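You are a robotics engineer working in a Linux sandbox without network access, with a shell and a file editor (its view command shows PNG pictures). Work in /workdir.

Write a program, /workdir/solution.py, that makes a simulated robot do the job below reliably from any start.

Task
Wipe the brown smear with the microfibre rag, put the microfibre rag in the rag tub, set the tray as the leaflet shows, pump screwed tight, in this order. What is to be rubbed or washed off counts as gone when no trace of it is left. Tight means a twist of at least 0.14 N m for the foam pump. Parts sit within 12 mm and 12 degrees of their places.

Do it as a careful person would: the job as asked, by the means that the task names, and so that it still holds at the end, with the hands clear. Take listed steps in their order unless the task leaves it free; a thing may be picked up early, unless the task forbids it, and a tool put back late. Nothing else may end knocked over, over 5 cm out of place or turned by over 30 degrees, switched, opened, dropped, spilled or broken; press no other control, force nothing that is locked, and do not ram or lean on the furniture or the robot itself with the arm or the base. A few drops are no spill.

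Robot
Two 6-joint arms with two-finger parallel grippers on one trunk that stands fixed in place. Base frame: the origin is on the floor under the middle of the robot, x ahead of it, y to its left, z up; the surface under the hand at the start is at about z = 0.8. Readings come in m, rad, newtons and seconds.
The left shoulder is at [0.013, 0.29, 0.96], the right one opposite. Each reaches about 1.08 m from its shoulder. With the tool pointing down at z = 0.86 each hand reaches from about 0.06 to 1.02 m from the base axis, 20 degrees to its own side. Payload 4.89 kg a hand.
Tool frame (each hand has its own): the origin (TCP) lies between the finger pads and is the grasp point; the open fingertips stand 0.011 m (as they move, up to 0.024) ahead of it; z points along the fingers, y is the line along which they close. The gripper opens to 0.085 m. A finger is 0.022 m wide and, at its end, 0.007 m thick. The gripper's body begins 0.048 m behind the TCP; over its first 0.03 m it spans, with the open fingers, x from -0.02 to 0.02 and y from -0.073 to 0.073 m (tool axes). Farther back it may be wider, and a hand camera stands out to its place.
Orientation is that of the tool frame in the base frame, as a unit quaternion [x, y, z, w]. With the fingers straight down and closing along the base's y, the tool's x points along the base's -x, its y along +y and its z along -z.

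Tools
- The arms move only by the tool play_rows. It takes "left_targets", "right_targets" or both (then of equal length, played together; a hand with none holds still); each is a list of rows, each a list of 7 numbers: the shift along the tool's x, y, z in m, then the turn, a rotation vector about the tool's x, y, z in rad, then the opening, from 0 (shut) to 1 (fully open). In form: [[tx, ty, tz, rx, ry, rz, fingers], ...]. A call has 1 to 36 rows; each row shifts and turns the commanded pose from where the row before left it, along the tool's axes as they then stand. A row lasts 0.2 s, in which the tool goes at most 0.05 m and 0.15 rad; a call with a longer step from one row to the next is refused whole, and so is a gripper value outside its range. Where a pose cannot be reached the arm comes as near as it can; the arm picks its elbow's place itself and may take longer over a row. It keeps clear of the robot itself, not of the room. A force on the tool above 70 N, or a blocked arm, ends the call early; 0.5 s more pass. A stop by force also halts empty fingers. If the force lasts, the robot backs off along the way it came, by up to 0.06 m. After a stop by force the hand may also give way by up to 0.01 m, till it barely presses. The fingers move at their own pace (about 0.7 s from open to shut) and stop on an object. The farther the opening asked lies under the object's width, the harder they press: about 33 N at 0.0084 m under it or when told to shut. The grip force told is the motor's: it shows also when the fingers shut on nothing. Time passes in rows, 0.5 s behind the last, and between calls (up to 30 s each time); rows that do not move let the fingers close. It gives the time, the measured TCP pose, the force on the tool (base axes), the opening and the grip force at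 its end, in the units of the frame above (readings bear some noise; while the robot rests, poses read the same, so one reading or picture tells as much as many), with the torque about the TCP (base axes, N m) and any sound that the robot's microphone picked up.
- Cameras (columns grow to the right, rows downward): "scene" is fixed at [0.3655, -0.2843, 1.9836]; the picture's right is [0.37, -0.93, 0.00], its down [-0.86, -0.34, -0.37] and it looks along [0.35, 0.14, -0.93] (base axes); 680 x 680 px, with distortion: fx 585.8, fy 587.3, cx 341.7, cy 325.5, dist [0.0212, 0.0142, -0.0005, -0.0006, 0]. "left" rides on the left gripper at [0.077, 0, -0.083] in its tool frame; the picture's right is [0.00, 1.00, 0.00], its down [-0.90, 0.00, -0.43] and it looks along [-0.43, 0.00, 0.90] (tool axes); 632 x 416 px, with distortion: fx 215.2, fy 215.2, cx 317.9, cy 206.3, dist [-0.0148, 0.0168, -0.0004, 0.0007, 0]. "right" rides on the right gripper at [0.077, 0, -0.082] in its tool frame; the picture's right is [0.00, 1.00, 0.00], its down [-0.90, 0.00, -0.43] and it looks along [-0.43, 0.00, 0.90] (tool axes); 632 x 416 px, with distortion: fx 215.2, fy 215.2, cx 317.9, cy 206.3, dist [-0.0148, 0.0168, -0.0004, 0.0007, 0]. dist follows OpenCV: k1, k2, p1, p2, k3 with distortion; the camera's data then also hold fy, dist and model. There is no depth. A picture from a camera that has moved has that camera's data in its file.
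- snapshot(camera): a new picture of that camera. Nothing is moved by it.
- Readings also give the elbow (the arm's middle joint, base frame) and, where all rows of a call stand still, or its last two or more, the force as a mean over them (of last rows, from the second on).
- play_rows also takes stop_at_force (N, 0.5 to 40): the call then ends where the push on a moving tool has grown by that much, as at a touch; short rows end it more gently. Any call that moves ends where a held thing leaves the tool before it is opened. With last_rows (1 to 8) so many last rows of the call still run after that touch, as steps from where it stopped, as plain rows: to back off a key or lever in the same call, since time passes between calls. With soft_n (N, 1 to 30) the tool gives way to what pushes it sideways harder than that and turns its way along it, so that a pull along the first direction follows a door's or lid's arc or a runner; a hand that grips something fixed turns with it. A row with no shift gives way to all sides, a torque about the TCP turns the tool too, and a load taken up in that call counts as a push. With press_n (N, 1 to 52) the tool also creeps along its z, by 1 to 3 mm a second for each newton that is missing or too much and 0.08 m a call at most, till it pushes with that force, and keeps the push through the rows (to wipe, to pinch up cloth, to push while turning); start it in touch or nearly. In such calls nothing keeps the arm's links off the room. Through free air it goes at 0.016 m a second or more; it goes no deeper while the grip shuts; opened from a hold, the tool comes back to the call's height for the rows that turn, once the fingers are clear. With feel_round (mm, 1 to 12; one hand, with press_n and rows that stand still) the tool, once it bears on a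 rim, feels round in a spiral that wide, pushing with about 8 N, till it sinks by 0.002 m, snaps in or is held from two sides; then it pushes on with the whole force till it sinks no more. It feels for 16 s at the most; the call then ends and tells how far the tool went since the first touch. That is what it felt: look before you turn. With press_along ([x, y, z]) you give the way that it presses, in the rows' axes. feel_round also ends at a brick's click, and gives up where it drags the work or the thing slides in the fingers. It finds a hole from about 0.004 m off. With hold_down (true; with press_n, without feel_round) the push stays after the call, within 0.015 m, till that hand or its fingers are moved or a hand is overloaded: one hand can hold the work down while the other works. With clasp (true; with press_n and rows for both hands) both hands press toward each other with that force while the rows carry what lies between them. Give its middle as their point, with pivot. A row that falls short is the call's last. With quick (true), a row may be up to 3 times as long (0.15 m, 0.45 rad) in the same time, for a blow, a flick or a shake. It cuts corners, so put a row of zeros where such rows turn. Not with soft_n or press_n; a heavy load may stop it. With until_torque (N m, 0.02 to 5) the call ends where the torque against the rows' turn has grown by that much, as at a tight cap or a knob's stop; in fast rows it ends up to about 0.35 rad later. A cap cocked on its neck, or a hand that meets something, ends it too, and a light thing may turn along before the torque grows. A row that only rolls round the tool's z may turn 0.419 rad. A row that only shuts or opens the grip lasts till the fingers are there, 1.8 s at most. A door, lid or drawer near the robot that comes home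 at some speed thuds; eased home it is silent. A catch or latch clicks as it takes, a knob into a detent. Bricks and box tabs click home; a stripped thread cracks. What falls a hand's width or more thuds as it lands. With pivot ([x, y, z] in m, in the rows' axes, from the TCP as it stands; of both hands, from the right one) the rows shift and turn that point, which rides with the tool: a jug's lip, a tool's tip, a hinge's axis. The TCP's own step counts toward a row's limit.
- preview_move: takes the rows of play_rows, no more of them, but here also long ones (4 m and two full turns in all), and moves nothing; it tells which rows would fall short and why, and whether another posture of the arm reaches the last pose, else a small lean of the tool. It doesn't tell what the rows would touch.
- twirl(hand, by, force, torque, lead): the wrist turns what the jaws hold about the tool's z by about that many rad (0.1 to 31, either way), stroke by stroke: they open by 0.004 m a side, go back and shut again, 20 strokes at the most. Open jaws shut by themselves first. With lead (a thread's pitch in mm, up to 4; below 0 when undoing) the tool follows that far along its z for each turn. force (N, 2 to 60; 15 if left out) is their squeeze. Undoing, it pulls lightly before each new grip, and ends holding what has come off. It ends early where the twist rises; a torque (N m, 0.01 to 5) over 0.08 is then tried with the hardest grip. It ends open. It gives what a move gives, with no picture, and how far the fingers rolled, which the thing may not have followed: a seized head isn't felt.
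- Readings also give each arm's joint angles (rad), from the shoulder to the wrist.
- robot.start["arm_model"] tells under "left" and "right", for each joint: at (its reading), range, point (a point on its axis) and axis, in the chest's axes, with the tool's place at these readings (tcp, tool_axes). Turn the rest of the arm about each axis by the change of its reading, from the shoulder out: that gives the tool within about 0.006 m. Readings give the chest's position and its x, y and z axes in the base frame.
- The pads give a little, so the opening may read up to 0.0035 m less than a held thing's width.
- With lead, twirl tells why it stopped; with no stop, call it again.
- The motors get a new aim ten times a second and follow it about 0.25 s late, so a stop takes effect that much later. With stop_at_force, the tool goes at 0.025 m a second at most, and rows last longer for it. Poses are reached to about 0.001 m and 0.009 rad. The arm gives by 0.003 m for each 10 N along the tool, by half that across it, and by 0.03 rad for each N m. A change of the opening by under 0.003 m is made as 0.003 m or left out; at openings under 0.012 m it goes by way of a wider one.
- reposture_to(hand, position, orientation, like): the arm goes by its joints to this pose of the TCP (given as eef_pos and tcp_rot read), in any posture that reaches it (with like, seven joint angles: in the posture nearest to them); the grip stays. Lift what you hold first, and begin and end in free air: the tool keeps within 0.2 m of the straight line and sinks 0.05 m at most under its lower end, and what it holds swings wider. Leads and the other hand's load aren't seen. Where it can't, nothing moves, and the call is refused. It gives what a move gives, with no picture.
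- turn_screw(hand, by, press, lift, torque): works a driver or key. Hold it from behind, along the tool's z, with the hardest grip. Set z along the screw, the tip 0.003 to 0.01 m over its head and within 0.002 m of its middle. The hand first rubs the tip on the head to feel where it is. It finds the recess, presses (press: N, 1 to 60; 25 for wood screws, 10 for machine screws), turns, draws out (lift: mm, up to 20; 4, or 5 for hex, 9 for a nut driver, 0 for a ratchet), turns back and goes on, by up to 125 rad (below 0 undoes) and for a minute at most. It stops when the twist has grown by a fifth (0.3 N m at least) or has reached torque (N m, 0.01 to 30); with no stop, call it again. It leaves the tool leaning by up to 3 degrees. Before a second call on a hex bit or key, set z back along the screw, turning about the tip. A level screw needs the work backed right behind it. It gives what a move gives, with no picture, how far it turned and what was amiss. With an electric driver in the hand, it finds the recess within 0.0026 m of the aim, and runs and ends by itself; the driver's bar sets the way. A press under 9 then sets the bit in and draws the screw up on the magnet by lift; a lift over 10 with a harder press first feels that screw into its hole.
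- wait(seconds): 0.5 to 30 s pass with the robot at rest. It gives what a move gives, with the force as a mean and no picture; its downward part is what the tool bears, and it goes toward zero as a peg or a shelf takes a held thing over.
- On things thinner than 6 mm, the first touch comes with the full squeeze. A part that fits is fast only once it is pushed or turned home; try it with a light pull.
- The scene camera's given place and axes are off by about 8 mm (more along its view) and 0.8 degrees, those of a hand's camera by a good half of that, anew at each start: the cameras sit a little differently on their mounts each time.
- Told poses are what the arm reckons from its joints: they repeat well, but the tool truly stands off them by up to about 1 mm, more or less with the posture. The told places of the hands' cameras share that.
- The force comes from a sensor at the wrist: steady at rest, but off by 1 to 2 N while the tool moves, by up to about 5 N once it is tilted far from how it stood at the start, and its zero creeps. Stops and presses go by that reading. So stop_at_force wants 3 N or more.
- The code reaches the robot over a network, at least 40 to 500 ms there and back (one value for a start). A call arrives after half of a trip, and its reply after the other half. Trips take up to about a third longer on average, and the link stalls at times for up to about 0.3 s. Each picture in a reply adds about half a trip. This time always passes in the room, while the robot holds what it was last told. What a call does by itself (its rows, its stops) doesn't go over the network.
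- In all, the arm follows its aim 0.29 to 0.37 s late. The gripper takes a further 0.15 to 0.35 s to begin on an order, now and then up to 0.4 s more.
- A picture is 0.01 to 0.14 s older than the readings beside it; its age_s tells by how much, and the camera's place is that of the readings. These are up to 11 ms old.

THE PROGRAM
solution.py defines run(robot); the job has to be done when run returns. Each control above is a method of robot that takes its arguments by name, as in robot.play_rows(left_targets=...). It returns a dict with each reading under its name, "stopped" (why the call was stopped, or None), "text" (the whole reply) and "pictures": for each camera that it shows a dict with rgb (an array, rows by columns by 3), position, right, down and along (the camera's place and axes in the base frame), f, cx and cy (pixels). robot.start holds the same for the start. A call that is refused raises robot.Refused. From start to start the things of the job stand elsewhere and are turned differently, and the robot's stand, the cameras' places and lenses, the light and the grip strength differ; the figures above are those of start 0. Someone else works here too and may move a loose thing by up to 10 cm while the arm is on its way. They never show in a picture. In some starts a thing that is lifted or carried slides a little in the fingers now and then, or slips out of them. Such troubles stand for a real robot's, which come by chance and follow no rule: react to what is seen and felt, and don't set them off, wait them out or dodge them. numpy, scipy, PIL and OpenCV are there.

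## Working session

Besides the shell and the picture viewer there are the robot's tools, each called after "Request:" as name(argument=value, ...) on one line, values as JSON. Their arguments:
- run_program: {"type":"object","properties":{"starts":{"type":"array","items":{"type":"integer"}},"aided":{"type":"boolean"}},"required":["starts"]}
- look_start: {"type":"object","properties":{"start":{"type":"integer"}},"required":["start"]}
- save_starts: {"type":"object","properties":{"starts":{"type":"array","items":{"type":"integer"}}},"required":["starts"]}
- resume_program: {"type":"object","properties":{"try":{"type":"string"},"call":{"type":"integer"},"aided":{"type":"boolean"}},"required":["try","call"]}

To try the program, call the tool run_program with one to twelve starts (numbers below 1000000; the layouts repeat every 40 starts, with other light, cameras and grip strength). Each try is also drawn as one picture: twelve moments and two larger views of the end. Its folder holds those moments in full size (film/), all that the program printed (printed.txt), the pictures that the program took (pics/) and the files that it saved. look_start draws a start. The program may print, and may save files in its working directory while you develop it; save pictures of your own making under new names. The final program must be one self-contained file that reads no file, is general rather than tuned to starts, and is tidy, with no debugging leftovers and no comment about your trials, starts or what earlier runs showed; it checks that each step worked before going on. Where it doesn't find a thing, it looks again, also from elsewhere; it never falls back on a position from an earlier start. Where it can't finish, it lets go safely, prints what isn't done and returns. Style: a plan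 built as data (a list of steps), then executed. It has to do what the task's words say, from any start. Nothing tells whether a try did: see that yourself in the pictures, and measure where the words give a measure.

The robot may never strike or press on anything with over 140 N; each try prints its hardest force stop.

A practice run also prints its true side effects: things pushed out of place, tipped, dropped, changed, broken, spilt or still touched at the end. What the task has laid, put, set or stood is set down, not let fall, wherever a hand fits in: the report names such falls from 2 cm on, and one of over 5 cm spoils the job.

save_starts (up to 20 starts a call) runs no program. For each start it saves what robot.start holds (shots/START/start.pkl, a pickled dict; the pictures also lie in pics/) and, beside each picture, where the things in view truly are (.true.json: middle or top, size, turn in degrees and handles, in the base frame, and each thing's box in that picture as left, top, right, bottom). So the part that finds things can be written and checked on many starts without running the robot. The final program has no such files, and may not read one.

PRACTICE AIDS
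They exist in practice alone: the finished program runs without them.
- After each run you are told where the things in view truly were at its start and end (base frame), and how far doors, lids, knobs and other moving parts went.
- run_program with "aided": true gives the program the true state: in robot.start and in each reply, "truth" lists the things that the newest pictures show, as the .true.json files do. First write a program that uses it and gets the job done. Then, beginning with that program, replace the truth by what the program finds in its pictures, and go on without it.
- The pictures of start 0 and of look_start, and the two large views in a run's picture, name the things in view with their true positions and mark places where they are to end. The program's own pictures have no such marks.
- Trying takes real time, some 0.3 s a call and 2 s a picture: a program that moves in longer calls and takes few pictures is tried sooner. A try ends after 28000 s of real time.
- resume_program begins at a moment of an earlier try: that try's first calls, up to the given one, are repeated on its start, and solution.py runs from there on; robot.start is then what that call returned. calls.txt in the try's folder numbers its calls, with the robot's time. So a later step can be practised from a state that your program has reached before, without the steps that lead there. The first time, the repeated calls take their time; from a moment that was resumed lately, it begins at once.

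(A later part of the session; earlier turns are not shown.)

```bash
cd /workdir && cat src/a_geometry.py src/b_models.py src/c_views.py
```

```text
"""Wipe the smear, put the rag in its tub and set the guest tray as the leaflet shows.

Every thing is known by a model made of convex parts. The hand cameras find the models by
colour and fix them by their outlines; grasps and paths are sampled and checked against the
same models. Poses are 4x4 matrices in the base frame, often in batches.
"""
from collections import namedtuple

import cv2
import numpy as np
from scipy.spatial import ConvexHull
from scipy.spatial.distance import cdist
from scipy.spatial.transform import Rotation

HANDS = ("left", "right")
COUNTER = 0.8
UP = np.array([0.0, 0.0, 1.0])
RANDOM = np.random.default_rng(1)


# ------------------------------------------------------------------ geometry

def pose(at=(0.0, 0.0, 0.0), turn=(0.0, 0.0, 0.0)):
    """Poses from positions and rotation vectors."""
    at, turn = np.broadcast_arrays(np.asarray(at, float), np.asarray(turn, float))
    out = np.zeros(at.shape[:-1] + (4, 4))
    matrices = Rotation.from_rotvec(turn.reshape(-1, 3).copy()).as_matrix()
    out[..., :3, :3] = matrices.reshape(at.shape + (3,))
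    out[..., :3, 3] = at
    out[..., 3, 3] = 1.0
    return out


def shift(x=0.0, y=0.0, z=0.0):
    return pose(np.stack(np.broadcast_arrays(x, y, z), -1))


def spin(axis, angle):
    """Poses that turn by `angle` about the axis "x", "y" or "z"."""
    return pose(turn=np.multiply.outer(angle, np.eye(3)["xyz".index(axis)]))


def inverse(poses):
    return np.linalg.inv(poses)


def apply(poses, points):
    return points @ np.swapaxes(poses[..., :3, :3], -1, -2) + poses[..., None, :3, 3]


def norm(vectors):
    return np.sqrt(np.sum(np.square(vectors), axis=-1))


def turn_of(poses):
    return Rotation.from_matrix(poses[..., :3, :3]).as_rotvec()


def heading(vector):
    return np.arctan2(vector[..., 1], vector[..., 0])


def wrap(angle, period=2 * np.pi):
    return (angle + period / 2) % period - period / 2


def lean(poses):
    """The angle between the poses' z and the vertical."""
    return np.arccos(np.clip(poses[..., 2, 2], -1.0, 1.0))


def nudged(start, steps, about):
    """`start` shifted by steps[:3] and turned by steps[3:] about one of its own points."""
    steps = np.asarray(steps, float)
    centre = start[..., :3, :3] @ about + start[..., :3, 3]
    return pose(centre + steps[..., :3], steps[..., 3:]) @ pose(-centre) @ start


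def between(start, end, shares):
    """Poses on the straight way from one pose to another."""
    shares = np.asarray(shares, float)[:, None]
    return nudged(start, shares * np.r_[end[:3, 3] - start[:3, 3], turn_of(end @ inverse(start))],
                  np.zeros(3))


def directions(count):
    """Unit vectors spread evenly over the sphere."""
    k = np.arange(count) + 0.5
    z = 1 - 2 * k / count
    flat = np.sqrt(1 - z * z)
    return np.stack([flat * np.cos(2.399963 * k), flat * np.sin(2.399963 * k), z], -1)


# ------------------------------------------------------------------ models

class Part:
    """A convex solid: a rectangle of half sides `core`, grown by the radii of a profile (z, r).

    The role is "solid", "bulk" (solid, but without a clear outline), "patch" (printed on a
    face) or "line" (a thin printed outline). A solid with a `wall` is hollow along its z.
    """

    def __init__(self, paints, profile, core=(0.0, 0.0), at=None, role="solid", wall=0.0):
        self.paints, self.role, self.wall = tuple(paints.split()), role, wall
        self.flat = role in ("patch", "line")
        at = np.eye(4) if at is None else at
        heights, radii = np.array(profile, float).T
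        self.core, self.radius = np.array(core, float), radii.max()
        self.middle = at @ shift(z=(heights.min() + heights.max()) / 2)
        self.half_height = np.ptp(heights) / 2
        count = 4 * int(1 + 45 * np.sqrt(self.radius))
        angle = (np.arange(count) + 0.5) * 2 * np.pi / count
        ring = np.stack([np.cos(angle), np.sin(angle)], -1) / (1 - (np.pi / count) ** 2 / 3)
        self.corners = apply(at, np.vstack(
            [np.c_[np.sign(ring) * self.core + r * ring, np.full(count, z)] for z, r in profile]))
        self.hull = ConvexHull(self.corners)
        self.planes = np.unique(self.hull.equations.round(6), axis=0)

    def holds(self, points):
        return np.max(points @ self.planes[:, :3].T + self.planes[:, 3], axis=1) < 2e-5

    def distance(self, points):
        """How far the points lie outside the part, taken at its greatest radius throughout."""
        local = np.abs((points - self.middle[:3, 3]) @ self.middle[:3, :3])
        x, y = (local[:, :2] - self.core).T
        side = np.hypot(x.clip(0), y.clip(0)) + np.maximum(x, y).clip(max=0) - self.radius
        if self.wall:
            side = np.maximum(side, -side - self.wall)
        end = local[:, 2] - self.half_height
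        return np.hypot(side.clip(0), end.clip(0)) + np.maximum(side, end).clip(max=0)

    def screens(self, eye, points, depth):
        """Whether the sight lines to the points, drawn out `depth` times, pass through the part."""
        height = self.planes[:, :3] @ eye + self.planes[:, 3] - 3e-4
        rate = (points - eye) @ self.planes[:, :3].T
        cut = -height / np.where(np.abs(rate) < 1e-9, 1e-9, rate)
        return np.where(rate < 0, cut, 0.0).max(1) < np.where(rate >= 0, cut, np.inf).min(1).clip(max=depth)

    def samples(self, count):
        """Points spread over the surface, and their normals."""
        triangles, normals = self.corners[self.hull.simplices], self.hull.equations[:, :3]
        order = np.argsort(normals[:, 2].round(1) * 100 + heading(normals))
        areas = np.cumsum(norm(np.cross(triangles[:, 1] - triangles[:, 0], triangles[:, 2] - triangles[:, 0]))[order])
        chosen = order[np.searchsorted(areas, (np.arange(count) + 0.5) / count * areas[-1])]
        return np.einsum("nk,nkj->nj", RANDOM.dirichlet(np.ones(3), count), triangles[chosen]), normals[chosen]


def box(paints, low, high, at=None, role="solid"):
    low, high = np.array(low), np.array(high)
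    at = (np.eye(4) if at is None else at) @ shift(*(low + high)[:2] / 2)
    return Part(paints, [(low[2], 4e-4), (high[2], 4e-4)], (high - low)[:2] / 2 - 4e-4, at, role)


def patch(paints, z, radius, x=0.0, y=0.0, core=(0.0, 0.0), role="patch"):
    return Part(paints, [(z - 1e-4, radius), (z + 1e-4, radius)], core, shift(x, y), role)


class Model:
    """A kind of thing, with its origin under its middle and its z up.

    `key` is the paint that gives it away, `symmetry` the number of turns about z in which it
    looks the same (0 for a round thing), and `rests` the ways it can lie other than upright.
    Its front is its -x side; a `label` (radius, lower edge, upper edge) is wrapped round that.
    """

    def __init__(self, key, parts, symmetry=0, rests=(), label=None, count=220):
        self.key, self.parts, self.symmetry, self.label = key, parts, symmetry, label
        self.solids = [part for part in parts if not part.flat]
        self.corners = np.vstack([part.corners for part in self.solids])
        self.corners = self.corners[ConvexHull(self.corners).vertices]
        self.centre = (self.corners.min(0) + self.corners.max(0)) / 2
        self.reach = norm(self.corners - self.centre).max()
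        self.height = self.corners[:, 2].max()
        self.rests = np.array([self.grounded(rest, 0.0) for rest in (np.eye(4), *rests)])
        painted = [part for part in parts if part.role != "line"]
        self.coats = sorted({part.paints for part in painted})
        shares = np.array([part.hull.area for part in painted]) ** 0.6
        samples = []
        for k, part in enumerate(painted):
            points, normals = part.samples(int(count * shares[k] / shares.sum()) + 2)
            keep = normals @ part.middle[:3, 2] > (0.5 if part.flat else -2)
            for other in painted[k + 1:] if part.flat else painted:
                keep &= ~other.holds(points) | (other is part)
            if label and "label" not in part.paints:
                keep &= (points[:, 2] < label[1]) | (points[:, 2] > label[2])
            samples.append((points[keep], normals[keep], np.full(keep.sum(), self.coats.index(part.paints))))
        self.points, self.normals, self.coat_of = (np.concatenate(column) for column in zip(*samples))
        self.halo_normals = directions(160)
        heights = self.halo_normals @ self.corners.T
        extremes = self.corners[heights.argmax(1)]
        blend = np.exp((heights - heights.max(1, keepdims=True)) / (0.25 * self.reach))
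        rims = blend @ self.corners / blend.sum(1, keepdims=True)
        self.halo = rims + (heights.max(1) + 0.006 - np.sum(rims * self.halo_normals, 1))[:, None] * self.halo_normals
        self.shell = np.vstack([np.unique(extremes[::2], axis=0), self.points[::len(self.points) // 40 + 1]])

    def lowest(self, poses):
        return (poses[..., 2, :3] @ self.corners.T).min(-1) + poses[..., 2, 3]

    def grounded(self, poses, level):
        """The poses raised or lowered till the thing touches the height `level`."""
        return shift(z=level - self.lowest(poses)) @ poses

    def middle(self, poses):
        return poses[..., :3, :3] @ self.centre + poses[..., :3, 3]

    def alike(self, where):
        """The poses in which the thing would look as it does in this one."""
        return where @ spin("z", np.linspace(0, 2 * np.pi, self.symmetry or 24, endpoint=False))

    def error(self, where, goal):
        """The distance and the angle by which a pose misses a goal, leaving symmetry aside."""
        turns = turn_of(inverse(self.alike(goal)) @ where)
        angle = norm(turns).min() if self.symmetry else lean(inverse(goal) @ where)
        return norm(self.middle(where) - self.middle(goal)), angle


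LYING = spin("y", np.pi / 2)
HOLE_PITCH, HOLE_FLOOR, TRAY_FLOOR, DISH_FLOOR = 0.04, 0.005, 0.004, 0.004
LABEL_SPAN, NOZZLE_SPAN, NOZZLE_HEIGHT = np.radians(112), np.radians(9), 0.158
BOTTLE_MARK, GLASS_MARK, BLOCK_MARK = (.0848, 0.0), (.0176, .089), (-.0794, 0.0)


def miniature(paint):
    return Model(paint, [Part(paint, [(0, .0125), (.002, .0134), (.06, .0134), (.065, .0105)]),
                         Part("white card", [(.066, .01), (.082, .01)])],
                 symmetry=1, rests=[LYING], label=(.0135, .025, .057), count=200)


MODELS = {
    "tray": Model("brown", [
        Part("brown", [(0, .145), (.022, .1536)], wall=.015),
        Part("brown", [(0, .14), (TRAY_FLOOR, .14)], role="bulk"),
        patch("gold", TRAY_FLOOR, .0302, *BOTTLE_MARK, role="line"),
        patch("gold", TRAY_FLOOR, .0302, *GLASS_MARK, role="line"),
        patch("gold", TRAY_FLOOR, .0302, GLASS_MARK[0], -GLASS_MARK[1], role="line"),
        patch("gold", TRAY_FLOOR, .004, core=(.0268, .0385), role="line"),
        patch("gold", TRAY_FLOOR, .004, *BLOCK_MARK, core=(.0202, .0612), role="line")], symmetry=1, count=400),
    "tub": Model("blue", [
        Part("blue", [(0, .008), (.044, .015)], (.099, .059), wall=.007),
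        Part("blue", [(0, .008), (.004, .008)], (.099, .059), role="bulk")], symmetry=2, count=400),
    "leaflet": Model("white", [
        box("white", (0, -.211, 0), (.003, .211, .309), spin("y", 0.515)),
        box("white card steel counter", (.006, -.211, 0), (.19, .211, .002), role="bulk"),
        box("white card steel counter", (0, -.211, 0), (.002, .211, .268), shift(.188) @ spin("y", -0.13), "bulk")],
        symmetry=1, count=900),
    "stand": Model("steel", [box("steel white card murk", low, high) for low, high in (
        ((-.0245, -.0275, .099), (.0245, .0275, .102)), ((-.0245, -.0275, 0), (.0245, -.0245, .102)),
        ((-.0245, .0245, 0), (.0245, .0275, .102)), ((-.0295, -.0295, 0), (.0295, .0295, .003)))], symmetry=2),
    "bottle": Model("green", [
        Part("green label", [(0, .0247), (.003, .027), (.087, .027)]),
        Part("green", [(.087, .027), (.0964, .0246), (.1056, .015)]),
        Part("green", [(.1056, .0141), (.1245, .0141)], wall=.003)],
        symmetry=1, rests=[LYING], label=(.027, .016, .078)),
    "pump": Model("mint", [
        Part("tube glass", [(0, .0022), (.07, .0022)]),
        Part("white card", [(.069, .004), (.078, .009), (.093, .009)]),
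        Part("white card", [(.093, .0183), (.1145, .0183), (.119, .012)]),
        Part("white card", [(.119, .0063), (.137, .0063)]),
        Part("mint", [(.137, .0103), (.151, .0115)]),
        Part("mint", [(.151, .0115), (.157, .0157), (.162, .0145), (.165, .009)]),
        Part("mint", [(-.0345, .004), (-.01, .005)], at=shift(z=NOZZLE_HEIGHT) @ LYING)],
        symmetry=1, rests=[spin("y", np.radians(-78)), spin("x", np.radians(93)), spin("x", np.radians(-93))]),
    "dish": Model("teal", [
        Part("teal", [(0, .006), (.014, .009), (.016, .008)], (.0185, .03), wall=.004),
        Part("teal", [(0, .005), (DISH_FLOOR, .005)], (.0185, .03), role="bulk")], symmetry=2, count=300),
    "soap": Model("yellow", [
        Part("yellow", [(0, .0015), (.0013, .0045), (.0045, .0058), (.017, .0058), (.0205, .0045), (.0218, .0015)],
             (.013, .024))], symmetry=2, rests=[LYING], count=140),
    "glass": Model("glass", [Part("glass murk tube", [(0, .0223), (.085, .0258)], wall=.003)], rests=[spin("y", 1.53)]),
    "cover": Model("leaf", [
        Part("card white", [(0, .029), (.016, .029)], role="bulk"),
        patch("card white", .016, .029), patch("leaf", .0162, .0079),
        patch("leaf", .0162, .0177, role="line")]),
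    "block": Model("wood", [box("wood", (-.021, -.0625, 0), (.021, .0625, .024))]
                   + [patch("hole wood brown black", .024, .0142, y=k * HOLE_PITCH) for k in (-1, 0, 1)],
                   symmetry=2, rests=[LYING], count=300),
    "orange": miniature("orange"), "blue": miniature("blue"), "pink": miniature("pink"),
}
OPEN_PADS = Model("black", [
    Part("black steel murk", profile, core, shift(z=z) @ spin("x", side * np.pi / 2), role)
    for side in (-1, 1) for profile, core, z, role in (
        ([(.0426, .005), (.0496, .005)], (.006, .015), -.0094, "solid"),
        ([(.047, .001), (.06, .001)], (.012, .02), -.012, "bulk"),
        ([(.04, .001), (.06, .001)], (.014, .01), -.033, "bulk"))], count=8)


# ------------------------------------------------------------------ pictures

# Colours are (log red/green, log blue/green, log brightness), taken against the counter's.
# Each paint: its colour in the light and in the shade, its scatter in hue and in brightness,
# and how common it is.
PAINTS = {
    "counter": ((0, 0, .06), (.02, -.035, -.35), .012, .11, 6),
    "smear": ((.035, -.05, -.3), (.10, -.17, -.85), .018, .11, 1),
    "glass": ((-.045, .02, -.22), (-.11, .02, -.55), .022, .13, 1),
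    "murk": ((-.1, .07, -.65), (.0, .03, -1.1), .035, .13, .5),
    "rag": ((-.1, -.05, -.35), (-.1, -.065, -1.0), .018, .11, 1),
    "purple": ((.03, .27, -.4), (.08, .25, -1.2), .04, .2, .5),
    "brown": ((.11, -.06, -.8), (.19, -.27, -1.55), .04, .14, 3),
    "white": ((-.015, .125, .4), (0, .07, -.35), .02, .13, 1),
    "card": ((-.02, .085, .34), (-.01, .03, -.08), .015, .11, .7),
    "steel": ((-.01, .065, -.28), (0, .04, -1.0), .03, .11, 1),
    "black": ((0, .04, -1.45), (0, 0, -2.9), .07, .15, 2),
    "yellow": ((.035, -.17, .2), (.07, -.27, -.55), .028, .18, 1),
    "label": ((-.03, -.13, .1), (.0, -.3, -.7), .028, .18, .5),
    "green": ((-.33, -.16, -.35), (-.55, -.4, -1.5), .07, .3, 1),
    "leaf": ((-.08, -.16, -.15), (-.16, -.4, -.65), .035, .2, 1),
    "mint": ((-.26, .03, .35), (-.37, -.05, -.5), .045, .18, 1),
    "tube": ((-.06, .05, .25), (-.08, .0, -.15), .018, .12, .3),
    "teal": ((-.2, .14, -.6), (-.56, .08, -1.4), .06, .3, 1),
    "blue": ((-.22, .33, -.35), (-.64, .55, -.9), .06, .4, 1),
    "pink": ((.25, .12, -.2), (.62, .35, -.55), .06, .38, 1),
    "orange": ((.3, -.36, -.2), (.45, -.75, -.75), .055, .28, 1),
    "wood": ((.225, -.17, -.35), (.30, -.4, -1.15), .04, .16, 1),
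    "hole": ((.28, -.25, -1.4), (.5, -.65, -2.6), .09, .2, 1),
}
SHOWS_COUNTER = ("counter", "smear", "glass")
GROUND = ("counter", "smear", "brown")
BALL = directions(150)


def blurred(image, sigma):
    return cv2.GaussianBlur(image, (0, 0), sigma)


def sampled(image, pixels):
    """The image's values at a grid of pixel positions; zero outside it."""
    return cv2.remap(image, pixels.astype(np.float32), None, cv2.INTER_LINEAR)


class Camera:
    """What is learnt of a hand camera: how it sits on the tool, and how it sees the counter."""

    def __init__(self, picture, tool):
        told = pose(picture["position"], Rotation.from_matrix(
            np.array([picture["right"], picture["down"], picture["along"]], float).T).as_rotvec())
        self.told_mount = self.mount = inverse(tool) @ told
        self.focal = np.array([picture["f"], picture.get("fy", picture["f"])])
        self.centre = np.array([picture["cx"], picture["cy"]])
        self.shape = picture["rgb"].shape[:2]
        lens = np.array([[self.focal[0], 0, self.centre[0]], [0, self.focal[1], self.centre[1]], [0, 0, 1]])
        self.maps = u, v = cv2.initUndistortRectifyMap(
            lens, np.array(picture.get("dist", [0.0] * 5), float), None, lens, self.shape[::-1], cv2.CV_32FC1)
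        self.blind = (u < 1) | (v < 1) | (u > self.shape[1] - 2) | (v > self.shape[0] - 2)
        self.pixels = np.stack(np.meshgrid(np.arange(self.shape[1]), np.arange(self.shape[0])), -1)
        self.counter_colour = None


class View:
    """One picture, freed of distortion and colour cast, with the chance of each paint at each pixel."""

    def __init__(self, camera, picture, tool, robot):
        self.camera, self.tool, self.robot = camera, tool, robot
        rgb = cv2.remap(picture["rgb"].astype(np.float32), *camera.maps, cv2.INTER_CUBIC,
                        borderMode=cv2.BORDER_REPLICATE).clip(0, 255)
        x, y, _ = np.moveaxis(self.on_level(camera.pixels, COUNTER), -1, 0)
        worktop = (x > 0.3) & (x < 1.15) & (y > -0.8) & (y < 0.5)
        if camera.counter_colour is None:
            colours = rgb[worktop & (x > 0.45) & (rgb.sum(-1) > 0.5 * np.percentile(rgb.sum(-1), 90))]
            camera.counter_colour = np.median(colours, axis=0)
        self.colour = rgb / camera.counter_colour
        red, green, blue = np.moveaxis(np.log(blurred(self.colour, 0.8) + 0.02), -1, 0)
        self.tone = np.stack([red - green, blue - green, (red + green + blue) / 3], -1)
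        self.ground = self.counter_tone(worktop)
        self.chances = self.classify(worktop)
        self.mask_robot()

    def mask_robot(self):
        """Count the pixels that the robot's balls (x, y, z, radius) cover as unseen."""
        mask = self.camera.blind.astype(np.uint8)
        for *centre, radius in self.robot:
            if (centre - self.eye) @ self.pose[:3, 2] > radius:
                pixels = self.project(centre + radius * BALL).clip(-4000, 4000).round().astype(np.int32)
                cv2.fillConvexPoly(mask, cv2.convexHull(pixels), 1)
        self.unseen = mask > 0

    def counter_tone(self, worktop):
        """The colour that the bare counter would have at each pixel, with its light and glare."""
        tone, worktop = self.tone[::4, ::4], worktop[::4, ::4]
        a, b, light = np.moveaxis(tone, -1, 0)
        bare = (worktop & (np.abs(a + 0.15 * b) < 0.025) & (light > -0.5)
                & (np.abs(b - 0.1 * light - 0.2 * np.maximum(light - 0.1, 0)) < 0.035))
        bare &= cv2.morphologyEx(np.ascontiguousarray(light), cv2.MORPH_GRADIENT, np.ones((3, 3))) < 0.2
        count, patches = cv2.connectedComponents(bare.astype(np.uint8), connectivity=4)
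        yellowish = np.bincount(patches.ravel(), (b < 0.035).ravel(), count) / np.bincount(patches.ravel()).clip(1)
        bare &= yellowish[patches] > 0.2
        for slack in (0.12, 0.07, 0.07):
            weight = bare.astype(np.float32)[..., None]
            near, far = ((blurred(tone * weight, sigma), blurred(weight, sigma)[..., None]) for sigma in (4, 16))
            ground = (near[0] + 0.1 * far[0]) / (near[1] + 0.1 * far[1] + 1e-5)
            bare &= light > ground[..., 2] - slack
        return cv2.resize(ground, self.camera.shape[::-1], interpolation=cv2.INTER_LINEAR)

    def classify(self, worktop):
        plain = worktop & (np.abs(self.tone - self.ground).max(-1) < 0.08)
        rough = self.tone[..., 1] - blurred(self.tone[..., 1], 3.0)
        grain = 1.6 * np.median(np.abs(rough[plain])) if plain.any() else 0.01
        noise = (grain * np.exp(-self.tone[..., 2])) ** 2
        planes = {True: cv2.split(self.tone - self.ground), False: cv2.split(self.tone)}
        likely = {}
        for name, (lit, shaded, scatter, light_scatter, share) in PAINTS.items():
            scale = np.array([1.25, 1.0, scatter / light_scatter])
            way = (np.array(shaded) - lit) * scale
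            off = [(plane - start) * float(s) for plane, start, s in zip(planes[name in SHOWS_COUNTER], lit, scale)]
            along = sum(o * float(w) for o, w in zip(off, way / (way @ way))).clip(0, 1)
            variance = noise + scatter ** 2
            miss = 1 + sum((o - along * float(w)) ** 2 for o, w in zip(off, way)) / (8 * variance)
            miss *= miss
            likely[name] = share / (variance * miss * miss * miss)
        total = sum(likely.values()) + 1.5
        return {name: (value / total * 255).astype(np.uint8) for name, value in likely.items()}

    def chance(self, paints):
        return sum(self.chances[name].astype(np.float32) for name in paints) / 255

    @property
    def pose(self):
        return self.tool @ self.camera.mount

    @property
    def eye(self):
        return self.pose[:3, 3]

    def project(self, points):
        local = (points - self.eye) @ self.pose[:3, :3]
        return local[..., :2] / np.maximum(local[..., 2:], 1e-3) * self.camera.focal + self.camera.centre

    def on_level(self, pixels, level):
        """Where the pixels' rays meet the height `level`."""
        axes = self.pose[:3, :3].T
        rays = (pixels - self.camera.centre) / self.camera.focal @ axes[:2] + axes[2]
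        return self.eye + rays * ((level - self.eye[2]) / np.minimum(rays[..., 2], -1e-3))[..., None]
```

```bash
cd /workdir && cat src/d_fitting.py src/e_arms.py
```

```text
# ------------------------------------------------------------------ finding models in pictures

WELL_BACKED, UNBACKED = 0.6, 0.3


def silhouette(view, part, where):
    """The part's corners that lie on its outline in the picture, in their order, and their pixels."""
    pixels = view.project(apply(where, part.corners)).clip(-4000, 4000)
    order = cv2.convexHull(pixels.astype(np.float32), returnPoints=False)[:, 0]
    return part.corners[order], pixels[order]


def covered(view, placed, grow=1):
    """The pixels that the given (part, pose) pairs take up."""
    mask = np.zeros(view.camera.shape, np.uint8)
    for part, where in placed:
        cv2.fillConvexPoly(mask, silhouette(view, part, where)[1].round().astype(np.int32), 1)
    return cv2.dilate(mask, np.ones((2 * grow + 1,) * 2, np.uint8)) > 0


class Evidence:
    """How far each pixel of a view speaks for each of a model's coats, and against the bare ground.

    Pixels that are `masked` tell nothing, but water the rest down by the share `doubt`.
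    """

    def __init__(self, view, model, masked=False, doubt=0.0):
        self.view, self.model = view, model
        self.seen = ~(view.unseen | masked)
        heeded = self.seen + doubt * (masked & ~view.unseen)
        layers = []
        for coat in model.coats:
            own = view.chance(coat)
            ground = view.chance([paint for paint in GROUND if paint not in coat] or GROUND[:1])
            layers.append((own - ground - 0.25 * (1 - own - ground)) * self.seen)
        self.key = view.chance([model.key]) * self.seen
        self.layers = np.pad(np.stack(layers + [heeded, self.key, self.seen], dtype=np.float32), ((0, 0), (1, 1), (1, 1)))

    def look_up(self, poses, points, normals):
        """For points of the model: how squarely they face the camera, and their rows and columns."""
        camera = self.view.camera
        relative = inverse(self.view.pose) @ poses
        local = apply(relative, points)
        facing = -np.sum(normals @ np.swapaxes(relative[:, :3, :3], 1, 2) * local, -1) / norm(local)
        pixels = local[..., :2] / np.maximum(local[..., 2:], 1e-3) * camera.focal + camera.centre + 1.5
        return (facing, pixels[..., 1].clip(0, camera.shape[0] + 1).astype(int),
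                pixels[..., 0].clip(0, camera.shape[1] + 1).astype(int))

    def sums(self, poses):
        """Per pose and coat, with the halo last: the summed evidence, the seen weight, the whole weight."""
        model = self.model
        facing, rows, columns = self.look_up(poses, model.points, model.normals)
        weight, groups = facing.clip(0), np.eye(len(model.coats))[model.coat_of]
        body = [(weight * value) @ groups for value in (
            self.layers[model.coat_of, rows, columns], self.layers[-3, rows, columns], 1.0)]
        facing, rows, columns = self.look_up(poses, model.halo, model.halo_normals)
        weight = (1 - np.abs(facing) / 0.35).clip(0)
        halo = [(weight * value).sum(1) for value in (
            self.layers[-2, rows, columns], self.layers[-1, rows, columns], 1.0)]
        return np.stack([np.c_[b, h] for b, h in zip(body, halo)])


def scores(evidence, poses):
    """How well each pose agrees with the views (-1 to 1), and how many whole views of it there are."""
    sums = [entry.sums(poses) for entry in evidence]
    sight = sum(entry[1, :, :-1].sum(1) / entry[2, :, :-1].sum(1) for entry in sums)
    value, seen, whole = sum(sums)
    means = value / (seen + 0.25 * whole / len(evidence) + 1e-6) * 1.25 ** (1 / np.maximum(sight, 1))[:, None]
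    weights = np.sqrt(whole[:, :-1] + 1.0)
    return np.sum(means[:, :-1] * weights, 1) / weights.sum(1) - means[:, -1], sight


def proposals(evidence, rests, level, count=250):
    """Poses that put some key-coloured point of the model on a pixel of that colour."""
    model, view = evidence.model, evidence.view
    strength = blurred(evidence.key, 1.0)
    strength = (strength > 0.35) * strength / np.sqrt(cv2.blur(strength, (31, 31)) + 0.01)
    if not strength.any():
        return np.zeros((0, 4, 4))
    total = np.cumsum(strength.ravel(), dtype=float)
    pixels = view.camera.pixels.reshape(-1, 2)[np.searchsorted(total, RANDOM.random(count) * total[-1])]
    keyed = np.array([model.key in coat for coat in model.coats])[model.coat_of]
    poses = spin("z", RANDOM.uniform(-np.pi, np.pi, count)) @ rests[RANDOM.integers(len(rests), size=count)]
    points = apply(poses, RANDOM.choice(model.points[keyed], count)[:, None])[:, 0]
    return pose(view.on_level(pixels, level + points[:, 2]) - points) @ poses


def freedom(shifts, turns, axes=np.eye(3)):
    """The motions (columns: shift and turn) that are a given size along and about each of the axes."""
    return np.kron(np.eye(2), axes) * np.r_[np.ones(3) * shifts, np.ones(3) * turns]


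def climb(evidence, poses, motions, allowed=None, rounds=6):
    """The best pose that ever smaller random motions lead to from the given ones."""
    def rate(tried):
        return scores(evidence, tried)[0] - (0 if allowed is None else 2 * ~allowed(tried))

    values = rate(poses)
    for k in range(rounds):
        keep = np.argsort(-values)[:max(3, 24 >> k)]
        steps = 0.7 ** k * RANDOM.normal(size=(240 // len(keep), len(keep), 6)) @ motions.T
        steps[0] = 0
        tried = nudged(poses[keep], steps, evidence[0].model.centre)
        values = rate(tried.reshape(-1, 4, 4)).reshape(steps.shape[:2])
        poses, values = tried[values.argmax(0), np.arange(len(keep))], values.max(0)
    return poses[values.argmax()]


ROUND = np.linspace(0, 2 * np.pi, 180, endpoint=False)
SPOKES = np.c_[np.cos(ROUND), np.sin(ROUND), 0 * ROUND]


def label_votes(evidence, where):
    """For each angle round a labelled thing, how well a view agrees with its label being centred there."""
    radius, low, high = evidence.model.label
    points = radius * SPOKES + np.linspace(low + 0.004, high - 0.004, 9)[:, None, None] * UP
    facing, rows, columns = evidence.look_up(where[None], points.reshape(-1, 3), np.tile(SPOKES, (9, 1)))
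    key, seen = evidence.layers[-2:, rows, columns]
    votes = ((facing - 0.3).clip(0) * (seen - 2 * key)).reshape(9, -1).mean(0)
    return (np.abs(wrap(ROUND - ROUND[:, None])) < LABEL_SPAN) @ votes


def nozzle_votes(evidence, where):
    """For each angle round the pump, how well a view agrees with its nozzle pointing there."""
    points = np.linspace(0.02, 0.032, 5)[:, None, None] * SPOKES + NOZZLE_HEIGHT * UP
    _, rows, columns = evidence.look_up(where[None], points.reshape(-1, 3), np.tile(SPOKES, (5, 1)))
    key, seen = evidence.layers[-2:, rows, columns]
    body = np.pad(covered(evidence.view, [(part, where) for part in evidence.model.solids[:-1]], 2), 1)
    votes = (~body[rows, columns] * (key - 0.35 * seen)).reshape(5, -1).mean(0)
    return (np.abs(wrap(ROUND - ROUND[:, None])) < NOZZLE_SPAN) @ votes


def front_of(votes):
    """The angle that the votes speak for, and the doubt in it."""
    belief = np.exp((votes - votes.max()) / 0.25)
    mean = belief @ np.exp(1j * ROUND) / belief.sum()
    offsets = wrap(ROUND - np.angle(mean))
    return ROUND[np.argmax(belief * (2 - np.abs(offsets).clip(max=1)))], np.sqrt(belief @ offsets ** 2 / belief.sum())


def outline(view, model, where):
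    """Per part, points along its visible outline and their outward normals in the picture."""
    eye = apply(inverse(where), view.eye[None])[0]
    for part in model.parts:
        towards = eye - part.middle[:3, 3]
        if part.role == "bulk" or (part.flat and towards @ part.middle[:3, 2] < 0.25 * norm(towards)):
            continue
        corners, pixels = silhouette(view, part, where)
        if len(corners) < 3:
            continue
        sides = np.roll(pixels, -1, 0) - pixels
        ends = np.r_[0, np.cumsum(norm(sides))]
        along = np.linspace(0, ends[-1], int(np.clip(ends[-1] / 2.5, 6, 150)), endpoint=False)
        k = np.searchsorted(ends, along, side="right") - 1
        share = ((along - ends[k]) / norm(sides)[k])[:, None]
        points = corners[k] * (1 - share) + np.roll(corners, -1, 0)[k] * share
        keep = np.ones(len(points), bool)
        for other in model.solids:
            if other is not part and not part.flat:
                keep &= ~other.screens(eye, points, 10.0 if other.paints[0] == part.paints[0] else 1.0)
        if keep.any():
            yield part, points[keep], (sides[k] @ [[0, -1], [1, 0]] / norm(sides)[k, None])[keep]


def edge_gaps(view, model, where, reach, seen):
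    """Match a model's outline to the edges within `reach` pixels of it.

    Gives the outline's seen points, the pixels that each moves outward per metre along the
    base axes, the pixels by which it should, the trust in that, and the edge's contrast.
    """
    offsets = np.arange(-reach - 2, reach + 2.1, 0.5)
    found = [(np.zeros((0, 3)), np.zeros((0, 3)), np.zeros(0), np.zeros(0), np.zeros(0))]
    for part, points, normals in outline(view, model, where):
        points = apply(where, points)
        grid = view.project(points)[:, None] + offsets[:, None] * normals[:, None]

        def profile(image):
            return sum(sampled(image, grid + k * normals[:, None, ::-1] * [1, -1]) for k in (-1, 0, 1)) / 3

        colour = profile(view.colour)
        if part.role == "line":
            light = colour.mean(-1) * (1 if part.paints == ("gold",) else -1)
            sharpness = 2 * light[:, 4:-4] - light[:, :-8] - light[:, 8:]
            merit = (light[:, 4:-4] - np.maximum(light[:, :-8], light[:, 8:])) / 0.12
        else:
            sharpness = norm(colour[:, 6:-2] - colour[:, 2:-6])
            own = profile(view.chance(part.paints))
            merit = (0.25 + 0.75 * (own[:, :-8] - own[:, 8:])).clip(0) * np.sqrt(sharpness / 0.15)
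        rows = np.arange(len(points))[:, None]
        k = np.argmax(merit * (1 - 0.3 * np.abs(offsets[4:-4]) / reach), 1)[:, None]
        trust = merit[rows, k][:, 0].clip(0, 1) ** 2
        near = (k + np.arange(-2, 3)).clip(1, merit.shape[1] - 2)
        k = near[rows, sharpness[rows, near].argmax(1)[:, None]]
        before, peak, after = sharpness[rows, k + np.arange(-1, 2)].T
        gaps = offsets[4:-4][k[:, 0]] + (0.25 * (before - after) / np.minimum(before - 2 * peak + after, -1e-6)).clip(-0.3, 0.3)
        keep = sampled(seen.view(np.uint8), grid[rows, k + [0, 4, 8]]).min(1) > 0
        local = (points - view.eye) @ view.pose[:3, :3]
        across = normals * view.camera.focal / local[:, 2:]
        pulls = np.c_[across, -np.sum(across * local[:, :2], 1) / local[:, 2]] @ view.pose[:3, :3].T
        found.append([column[keep] for column in (points, pulls, gaps, trust, peak)])
    return [np.concatenate(column) for column in zip(*found)]


def balance(edges, reach, about):
    """The normal equations for a shift and a turn about a point that would close the gaps."""
    points, pulls, gaps, trust, _ = edges
    rows = np.c_[pulls, np.cross(points - about, pulls)]
    weights = trust / (1 + (gaps / (0.3 * reach)) ** 2) ** 2 / 3.0
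    return rows.T @ (weights[:, None] * rows), rows.T @ (weights * gaps)


def fitted(evidence, start, motions, reaches=(5, 3, 2, 2)):
    """The pose within about `motions` of `start` whose outline lies on the pictures' edges."""
    where, moved, model = start, np.zeros(6), evidence[0].model
    for reach in reaches:
        edges = zip(*(edge_gaps(entry.view, model, where, reach, entry.seen) for entry in evidence))
        stiffness, force = balance(map(np.concatenate, edges), reach, model.middle(where))
        step = np.linalg.solve(motions.T @ stiffness @ motions + np.eye(6), motions.T @ force - moved)
        moved += step
        where = nudged(where, motions @ step, model.centre)
    return where


def backing(evidence, where):
    """The share of the model's seen outline that lies on edges of the pictures."""
    edges = zip(*(edge_gaps(entry.view, entry.model, where, 4, entry.seen) for entry in evidence))
    _, _, gaps, _, contrast = map(np.concatenate, edges)
    return np.sum((1.8 - np.abs(gaps)).clip(0, 1) * (contrast / 0.08).clip(0, 1)) / (len(gaps) + 5)


def best_fit(evidence, starts, motions, reaches):
    """The best backed of the fits from several poses, and its backing. The first pose is favoured."""
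    fits = []
    for start in starts:
        where = fitted(evidence, start, motions, reaches)
        fits.append((where, backing(evidence, where)))
        if fits[-1][1] > WELL_BACKED:
            break
    return max(fits, key=lambda fit: fit[1] + 0.12 * (fit is fits[0]))


def marks_aligned(views, tray):
    """The tray's pose turned to where its printed marks show best."""
    turned = tray @ spin("z", np.radians(np.arange(-30, 31, 3)) - heading(tray[:3, 0]))
    return max(turned, key=lambda where: sum(
        edge_gaps(view, MODELS["tray"], where, 2, ~view.unseen)[3].sum() for view in views))


def calibrate(views, tray):
    """Correct the cameras' mounts by their views of the tray and of their own open finger pads."""
    cameras = list(dict.fromkeys(view.camera for view in views))
    slack = np.concatenate([[.02, .02, 1e-4, 1e-4, 1e-4, .2]] + [np.repeat([.006, .008], 3)] * len(cameras)
                           + [np.repeat([5e-4, 1.2e-3], 3)] * len(views))
    state = np.zeros(len(slack))
    tools, start = [view.tool for view in views], tray
    for reach in (14, 9, 6, 4, 3, 2, 2, 2):
        stiffness, force = np.diag(slack ** -2.0), -state / slack ** 2
        for k, view in enumerate(views):
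            mount = 6 + 6 * cameras.index(view.camera) + np.arange(6)
            stray = 6 + 6 * len(cameras) + 6 * k + np.arange(6)
            for model, where, unseen in ((MODELS["tray"], tray, view.unseen), (OPEN_PADS, view.tool, view.camera.blind)):
                motion = np.zeros((6, len(slack)))
                motion[:, mount] = -np.kron(np.eye(2), view.pose[:3, :3])
                if where is tray:
                    motion[:, stray] = -np.eye(6)
                    motion[:, :6] = np.eye(6)
                    motion[:3, 5] = np.cross(UP, view.eye - tray[:3, 3])
                matrix, vector = balance(edge_gaps(view, model, where, reach, ~unseen), reach, view.eye)
                stiffness += motion.T @ matrix @ motion
                force += motion.T @ vector
        state += np.linalg.solve(stiffness, force)
        steps = state.reshape(-1, 6)
        tray = nudged(start, steps[0], np.zeros(3))
        for camera, step in zip(cameras, steps[1:]):
            camera.mount = camera.told_mount @ pose(step[:3], step[3:])
        for view, tool, step in zip(views, tools, steps[1 + len(cameras):]):
            view.tool = nudged(tool, step, view.camera.mount[:3, 3])
            view.mask_robot()
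    return tray


# ------------------------------------------------------------------ arms

SIDE = {"left": 1.0, "right": -1.0}
UPPER_ARM, FOREARM, WRIST_ASIDE, WRIST_AHEAD, HAND_LENGTH = 0.425, 0.392, 0.134, 0.1, 0.2421
FULL_OPENING, ROLL_LIMIT = 0.085, 3.0
ROW_SHIFT, ROW_TURN, MOST_ROWS = 0.045, 0.14, 36
DOWN = spin("y", np.pi)

# Balls that fill the hand: x, y, z, radius, and the share of a fingertip's place that they add.
FINGER_BALLS = np.array(
    [(x, .004, z, .0045, 1) for x in (-.0068, 0, .0068) for z in (-.0042, -.012, -.02)]
    + [(x * side, y, z, r, share) for side in (-1, 1) for x, y, z, r, share in (
        (.004, .008, -.03, .008, 1), (.004, .016, -.048, .014, 1), (.012, .01, -.058, .009, .5),
        (.004, .041, -.061, .014, .5))]
    + [(0, .027, -.069, .022, 0), (0, .053, -.069, .022, 0)])
BODY_BALLS = np.array([(0, 0, -.069, .022), (.082, 0, -.094, .027), (.05, 0, -.11, .022), (0, 0, -.1, .043),
                       (0, 0, -.145, .043), (0, 0, -.19, .043), (0, 0, -HAND_LENGTH, .058)])
ARM_RADII = np.repeat([0.062, 0.055, 0.055, 0.05], [4, 7, 2, 1])
BALL_RADII = np.concatenate([FINGER_BALLS[:, 3], FINGER_BALLS[:, 3], BODY_BALLS[:, 3], ARM_RADII])
IN_OWN_PICTURE = slice(2 * len(FINGER_BALLS) + 1)


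def other(hand):
    return HANDS[1 - HANDS.index(hand)]


def fingertip(width):
    """How far ahead of the TCP the fingers end at this opening."""
    return np.sqrt(0.0575 ** 2 - (width / 2 - 0.0057) ** 2) - 0.033


def hand_balls(width):
    """The centres of the hand's balls in the tool's frame."""
    tip = np.stack(np.broadcast_arrays(0.0, width / 2, fingertip(width)), -1)
    finger = FINGER_BALLS[:, :3] + FINGER_BALLS[:, 4:] * tip[..., None, :]
    body = np.broadcast_to(BODY_BALLS[:, :3], finger.shape[:-2] + (len(BODY_BALLS), 3))
    return np.concatenate([finger, finger * [1, -1, 1], body], -2)


class Posture:
    """How an arm stands, elbow up, for each of a batch of tool poses.

    `ease` is below 0 where the arm cannot take the pose, and 1 where it is far from all limits.
    """

    def __init__(self, hand, tools):
        self.side, self.tools = SIDE[hand], tools
        self.shoulder = np.array([0.06, 0.42 * self.side, 0.96])
        self.wrist = tools[..., :3, 3] - HAND_LENGTH * tools[..., :3, 2]
        flat = norm((self.wrist - self.shoulder)[..., :2]).clip(0.15)
        pan = heading(self.wrist - self.shoulder) + self.side * np.arcsin(WRIST_ASIDE / flat)
        self.ahead = np.stack([np.cos(pan), np.sin(pan), 0 * pan], -1)
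        self.aside = np.cross(UP, self.ahead)
        sideways = np.einsum("...i,...ij->...j", self.aside, tools[..., :3, :3])
        self.pitch = np.arctan2(-np.sum(self.ahead * tools[..., :3, 2], -1), -tools[..., 2, 2])
        self.roll = np.arctan2(sideways[..., 0], sideways[..., 1])
        self.out = np.sqrt(flat ** 2 - WRIST_ASIDE ** 2) - WRIST_AHEAD * np.cos(self.pitch)
        self.rise = self.wrist[..., 2] - self.shoulder[2] + WRIST_AHEAD * np.sin(self.pitch)
        self.span = np.hypot(self.out, self.rise)
        self.ease = np.minimum.reduce([
            (0.811 - self.span) / 0.03, (flat - 0.25) / 0.05, (ROLL_LIMIT - np.abs(self.roll)) / 0.3,
            (0.95 - np.abs(sideways[..., 2])) / 0.1, (1.5 - np.abs(self.pitch)) / 0.2,
            (1.4 - np.abs(pan)) / 0.2, (self.wrist[..., 0] - 0.22) / 0.05]).clip(max=1)

    def balls(self, width):
        """The centres of the balls that fill the hand and the arm."""
        cosine = (self.span ** 2 + UPPER_ARM ** 2 - FOREARM ** 2) / (2 * UPPER_ARM * self.span)
        slope = (np.arctan2(self.rise, self.out) + np.arccos(cosine.clip(-1, 1)))[..., None]
        elbow = self.shoulder + UPPER_ARM * (np.cos(slope) * self.ahead + np.sin(slope) * UP)
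        end = self.shoulder + self.out[..., None] * self.ahead + self.rise[..., None] * UP
        inward = -self.side * WRIST_ASIDE * self.aside
        arm = ([self.shoulder + inward + (elbow - self.shoulder) * k / 4 for k in range(1, 5)]
               + [elbow + (end - elbow) * k / 6 for k in range(7)]
               + [end + inward / 2, end + inward, (end + inward + self.wrist) / 2])
        return np.concatenate([apply(self.tools, hand_balls(width)), np.stack(arm, -2)], -2)


def paced(way, pace=ROW_SHIFT):
    """Poses along a way, one row apart, from its first to its last."""
    cost = np.r_[0, np.cumsum(np.maximum(norm(np.diff(way[:, :3, 3], axis=0)) / pace,
                                         norm(turn_of(inverse(way[:-1]) @ way[1:])) / ROW_TURN) + 1e-6)]
    places = np.interp(np.linspace(0, cost[-1], int(cost[-1]) + 2), cost, np.arange(len(way)))
    legs = places.astype(int).clip(max=len(way) - 2)
    return np.array([between(way[k], way[k + 1], [place - k])[0] for k, place in zip(legs, places)])


class Arms:
    """The robot's controls, in terms of poses, with its latest readings."""

    def __init__(self, robot):
        self.robot, self.readings = robot, dict(robot.start)
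        self.opening = {hand: min(self.width(hand), FULL_OPENING) for hand in HANDS}
        self.cameras = {}

    def tool(self, hand):
        return pose(self.readings[hand + "_eef_pos"], Rotation.from_quat(self.readings[hand + "_tcp_rot"]).as_rotvec())

    def width(self, hand):
        return self.readings[hand + "_width"]

    def grips(self, hand):
        """Whether something keeps the fingers from the opening that they were asked for."""
        return self.readings[hand + "_grasp_force"] > 1.5 and self.width(hand) > self.opening[hand] + 0.0005

    def torque(self, hand):
        return np.array(self.readings[hand + "_ft_torque"])

    def balls(self, hand):
        return Posture(hand, self.tool(hand)).balls(np.clip(self.width(hand), 0, FULL_OPENING))

    def follow(self, hand, poses, **options):
        """Play the rows that lead from each pose to the next. Gives why they were stopped, or None."""
        steps = inverse(poses[:-1]) @ poses[1:]
        rows = np.c_[steps[:, :3, 3], turn_of(steps), np.full(len(steps), self.opening[hand] / FULL_OPENING)]
        for k in range(0, len(rows), MOST_ROWS):
            self.readings.update(self.robot.play_rows(**{hand + "_targets": rows[k:k + MOST_ROWS].tolist()}, **options))
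            if self.readings["stopped"]:
                return self.readings["stopped"]
        return None

    def go(self, hand, *targets, pace=ROW_SHIFT, **options):
        """Move in straight lines through the target poses."""
        ends = [self.tool(hand), *targets]
        legs = [paced(np.array(pair), pace)[1:] for pair in zip(ends, targets)]
        return self.follow(hand, np.concatenate([ends[:1], *legs]), **options)

    def set_fingers(self, hand, width, rows=1, **options):
        self.opening[hand] = float(np.clip(width, 0.0, FULL_OPENING))
        return self.follow(hand, np.array([np.eye(4)] * (rows + 1)), **options)

    def view(self, hand):
        """Take a picture, in which what the robot hides counts as unseen."""
        self.readings.update(self.robot.snapshot(camera=hand))
        picture, tool = self.readings["pictures"][hand], self.tool(hand)
        if hand not in self.cameras:
            self.cameras[hand] = Camera(picture, tool)
        return View(self.cameras[hand], picture, tool, np.vstack([
            np.c_[self.balls(hand), BALL_RADII][IN_OWN_PICTURE],
            np.c_[self.balls(other(hand)), BALL_RADII + 0.005]]))
```

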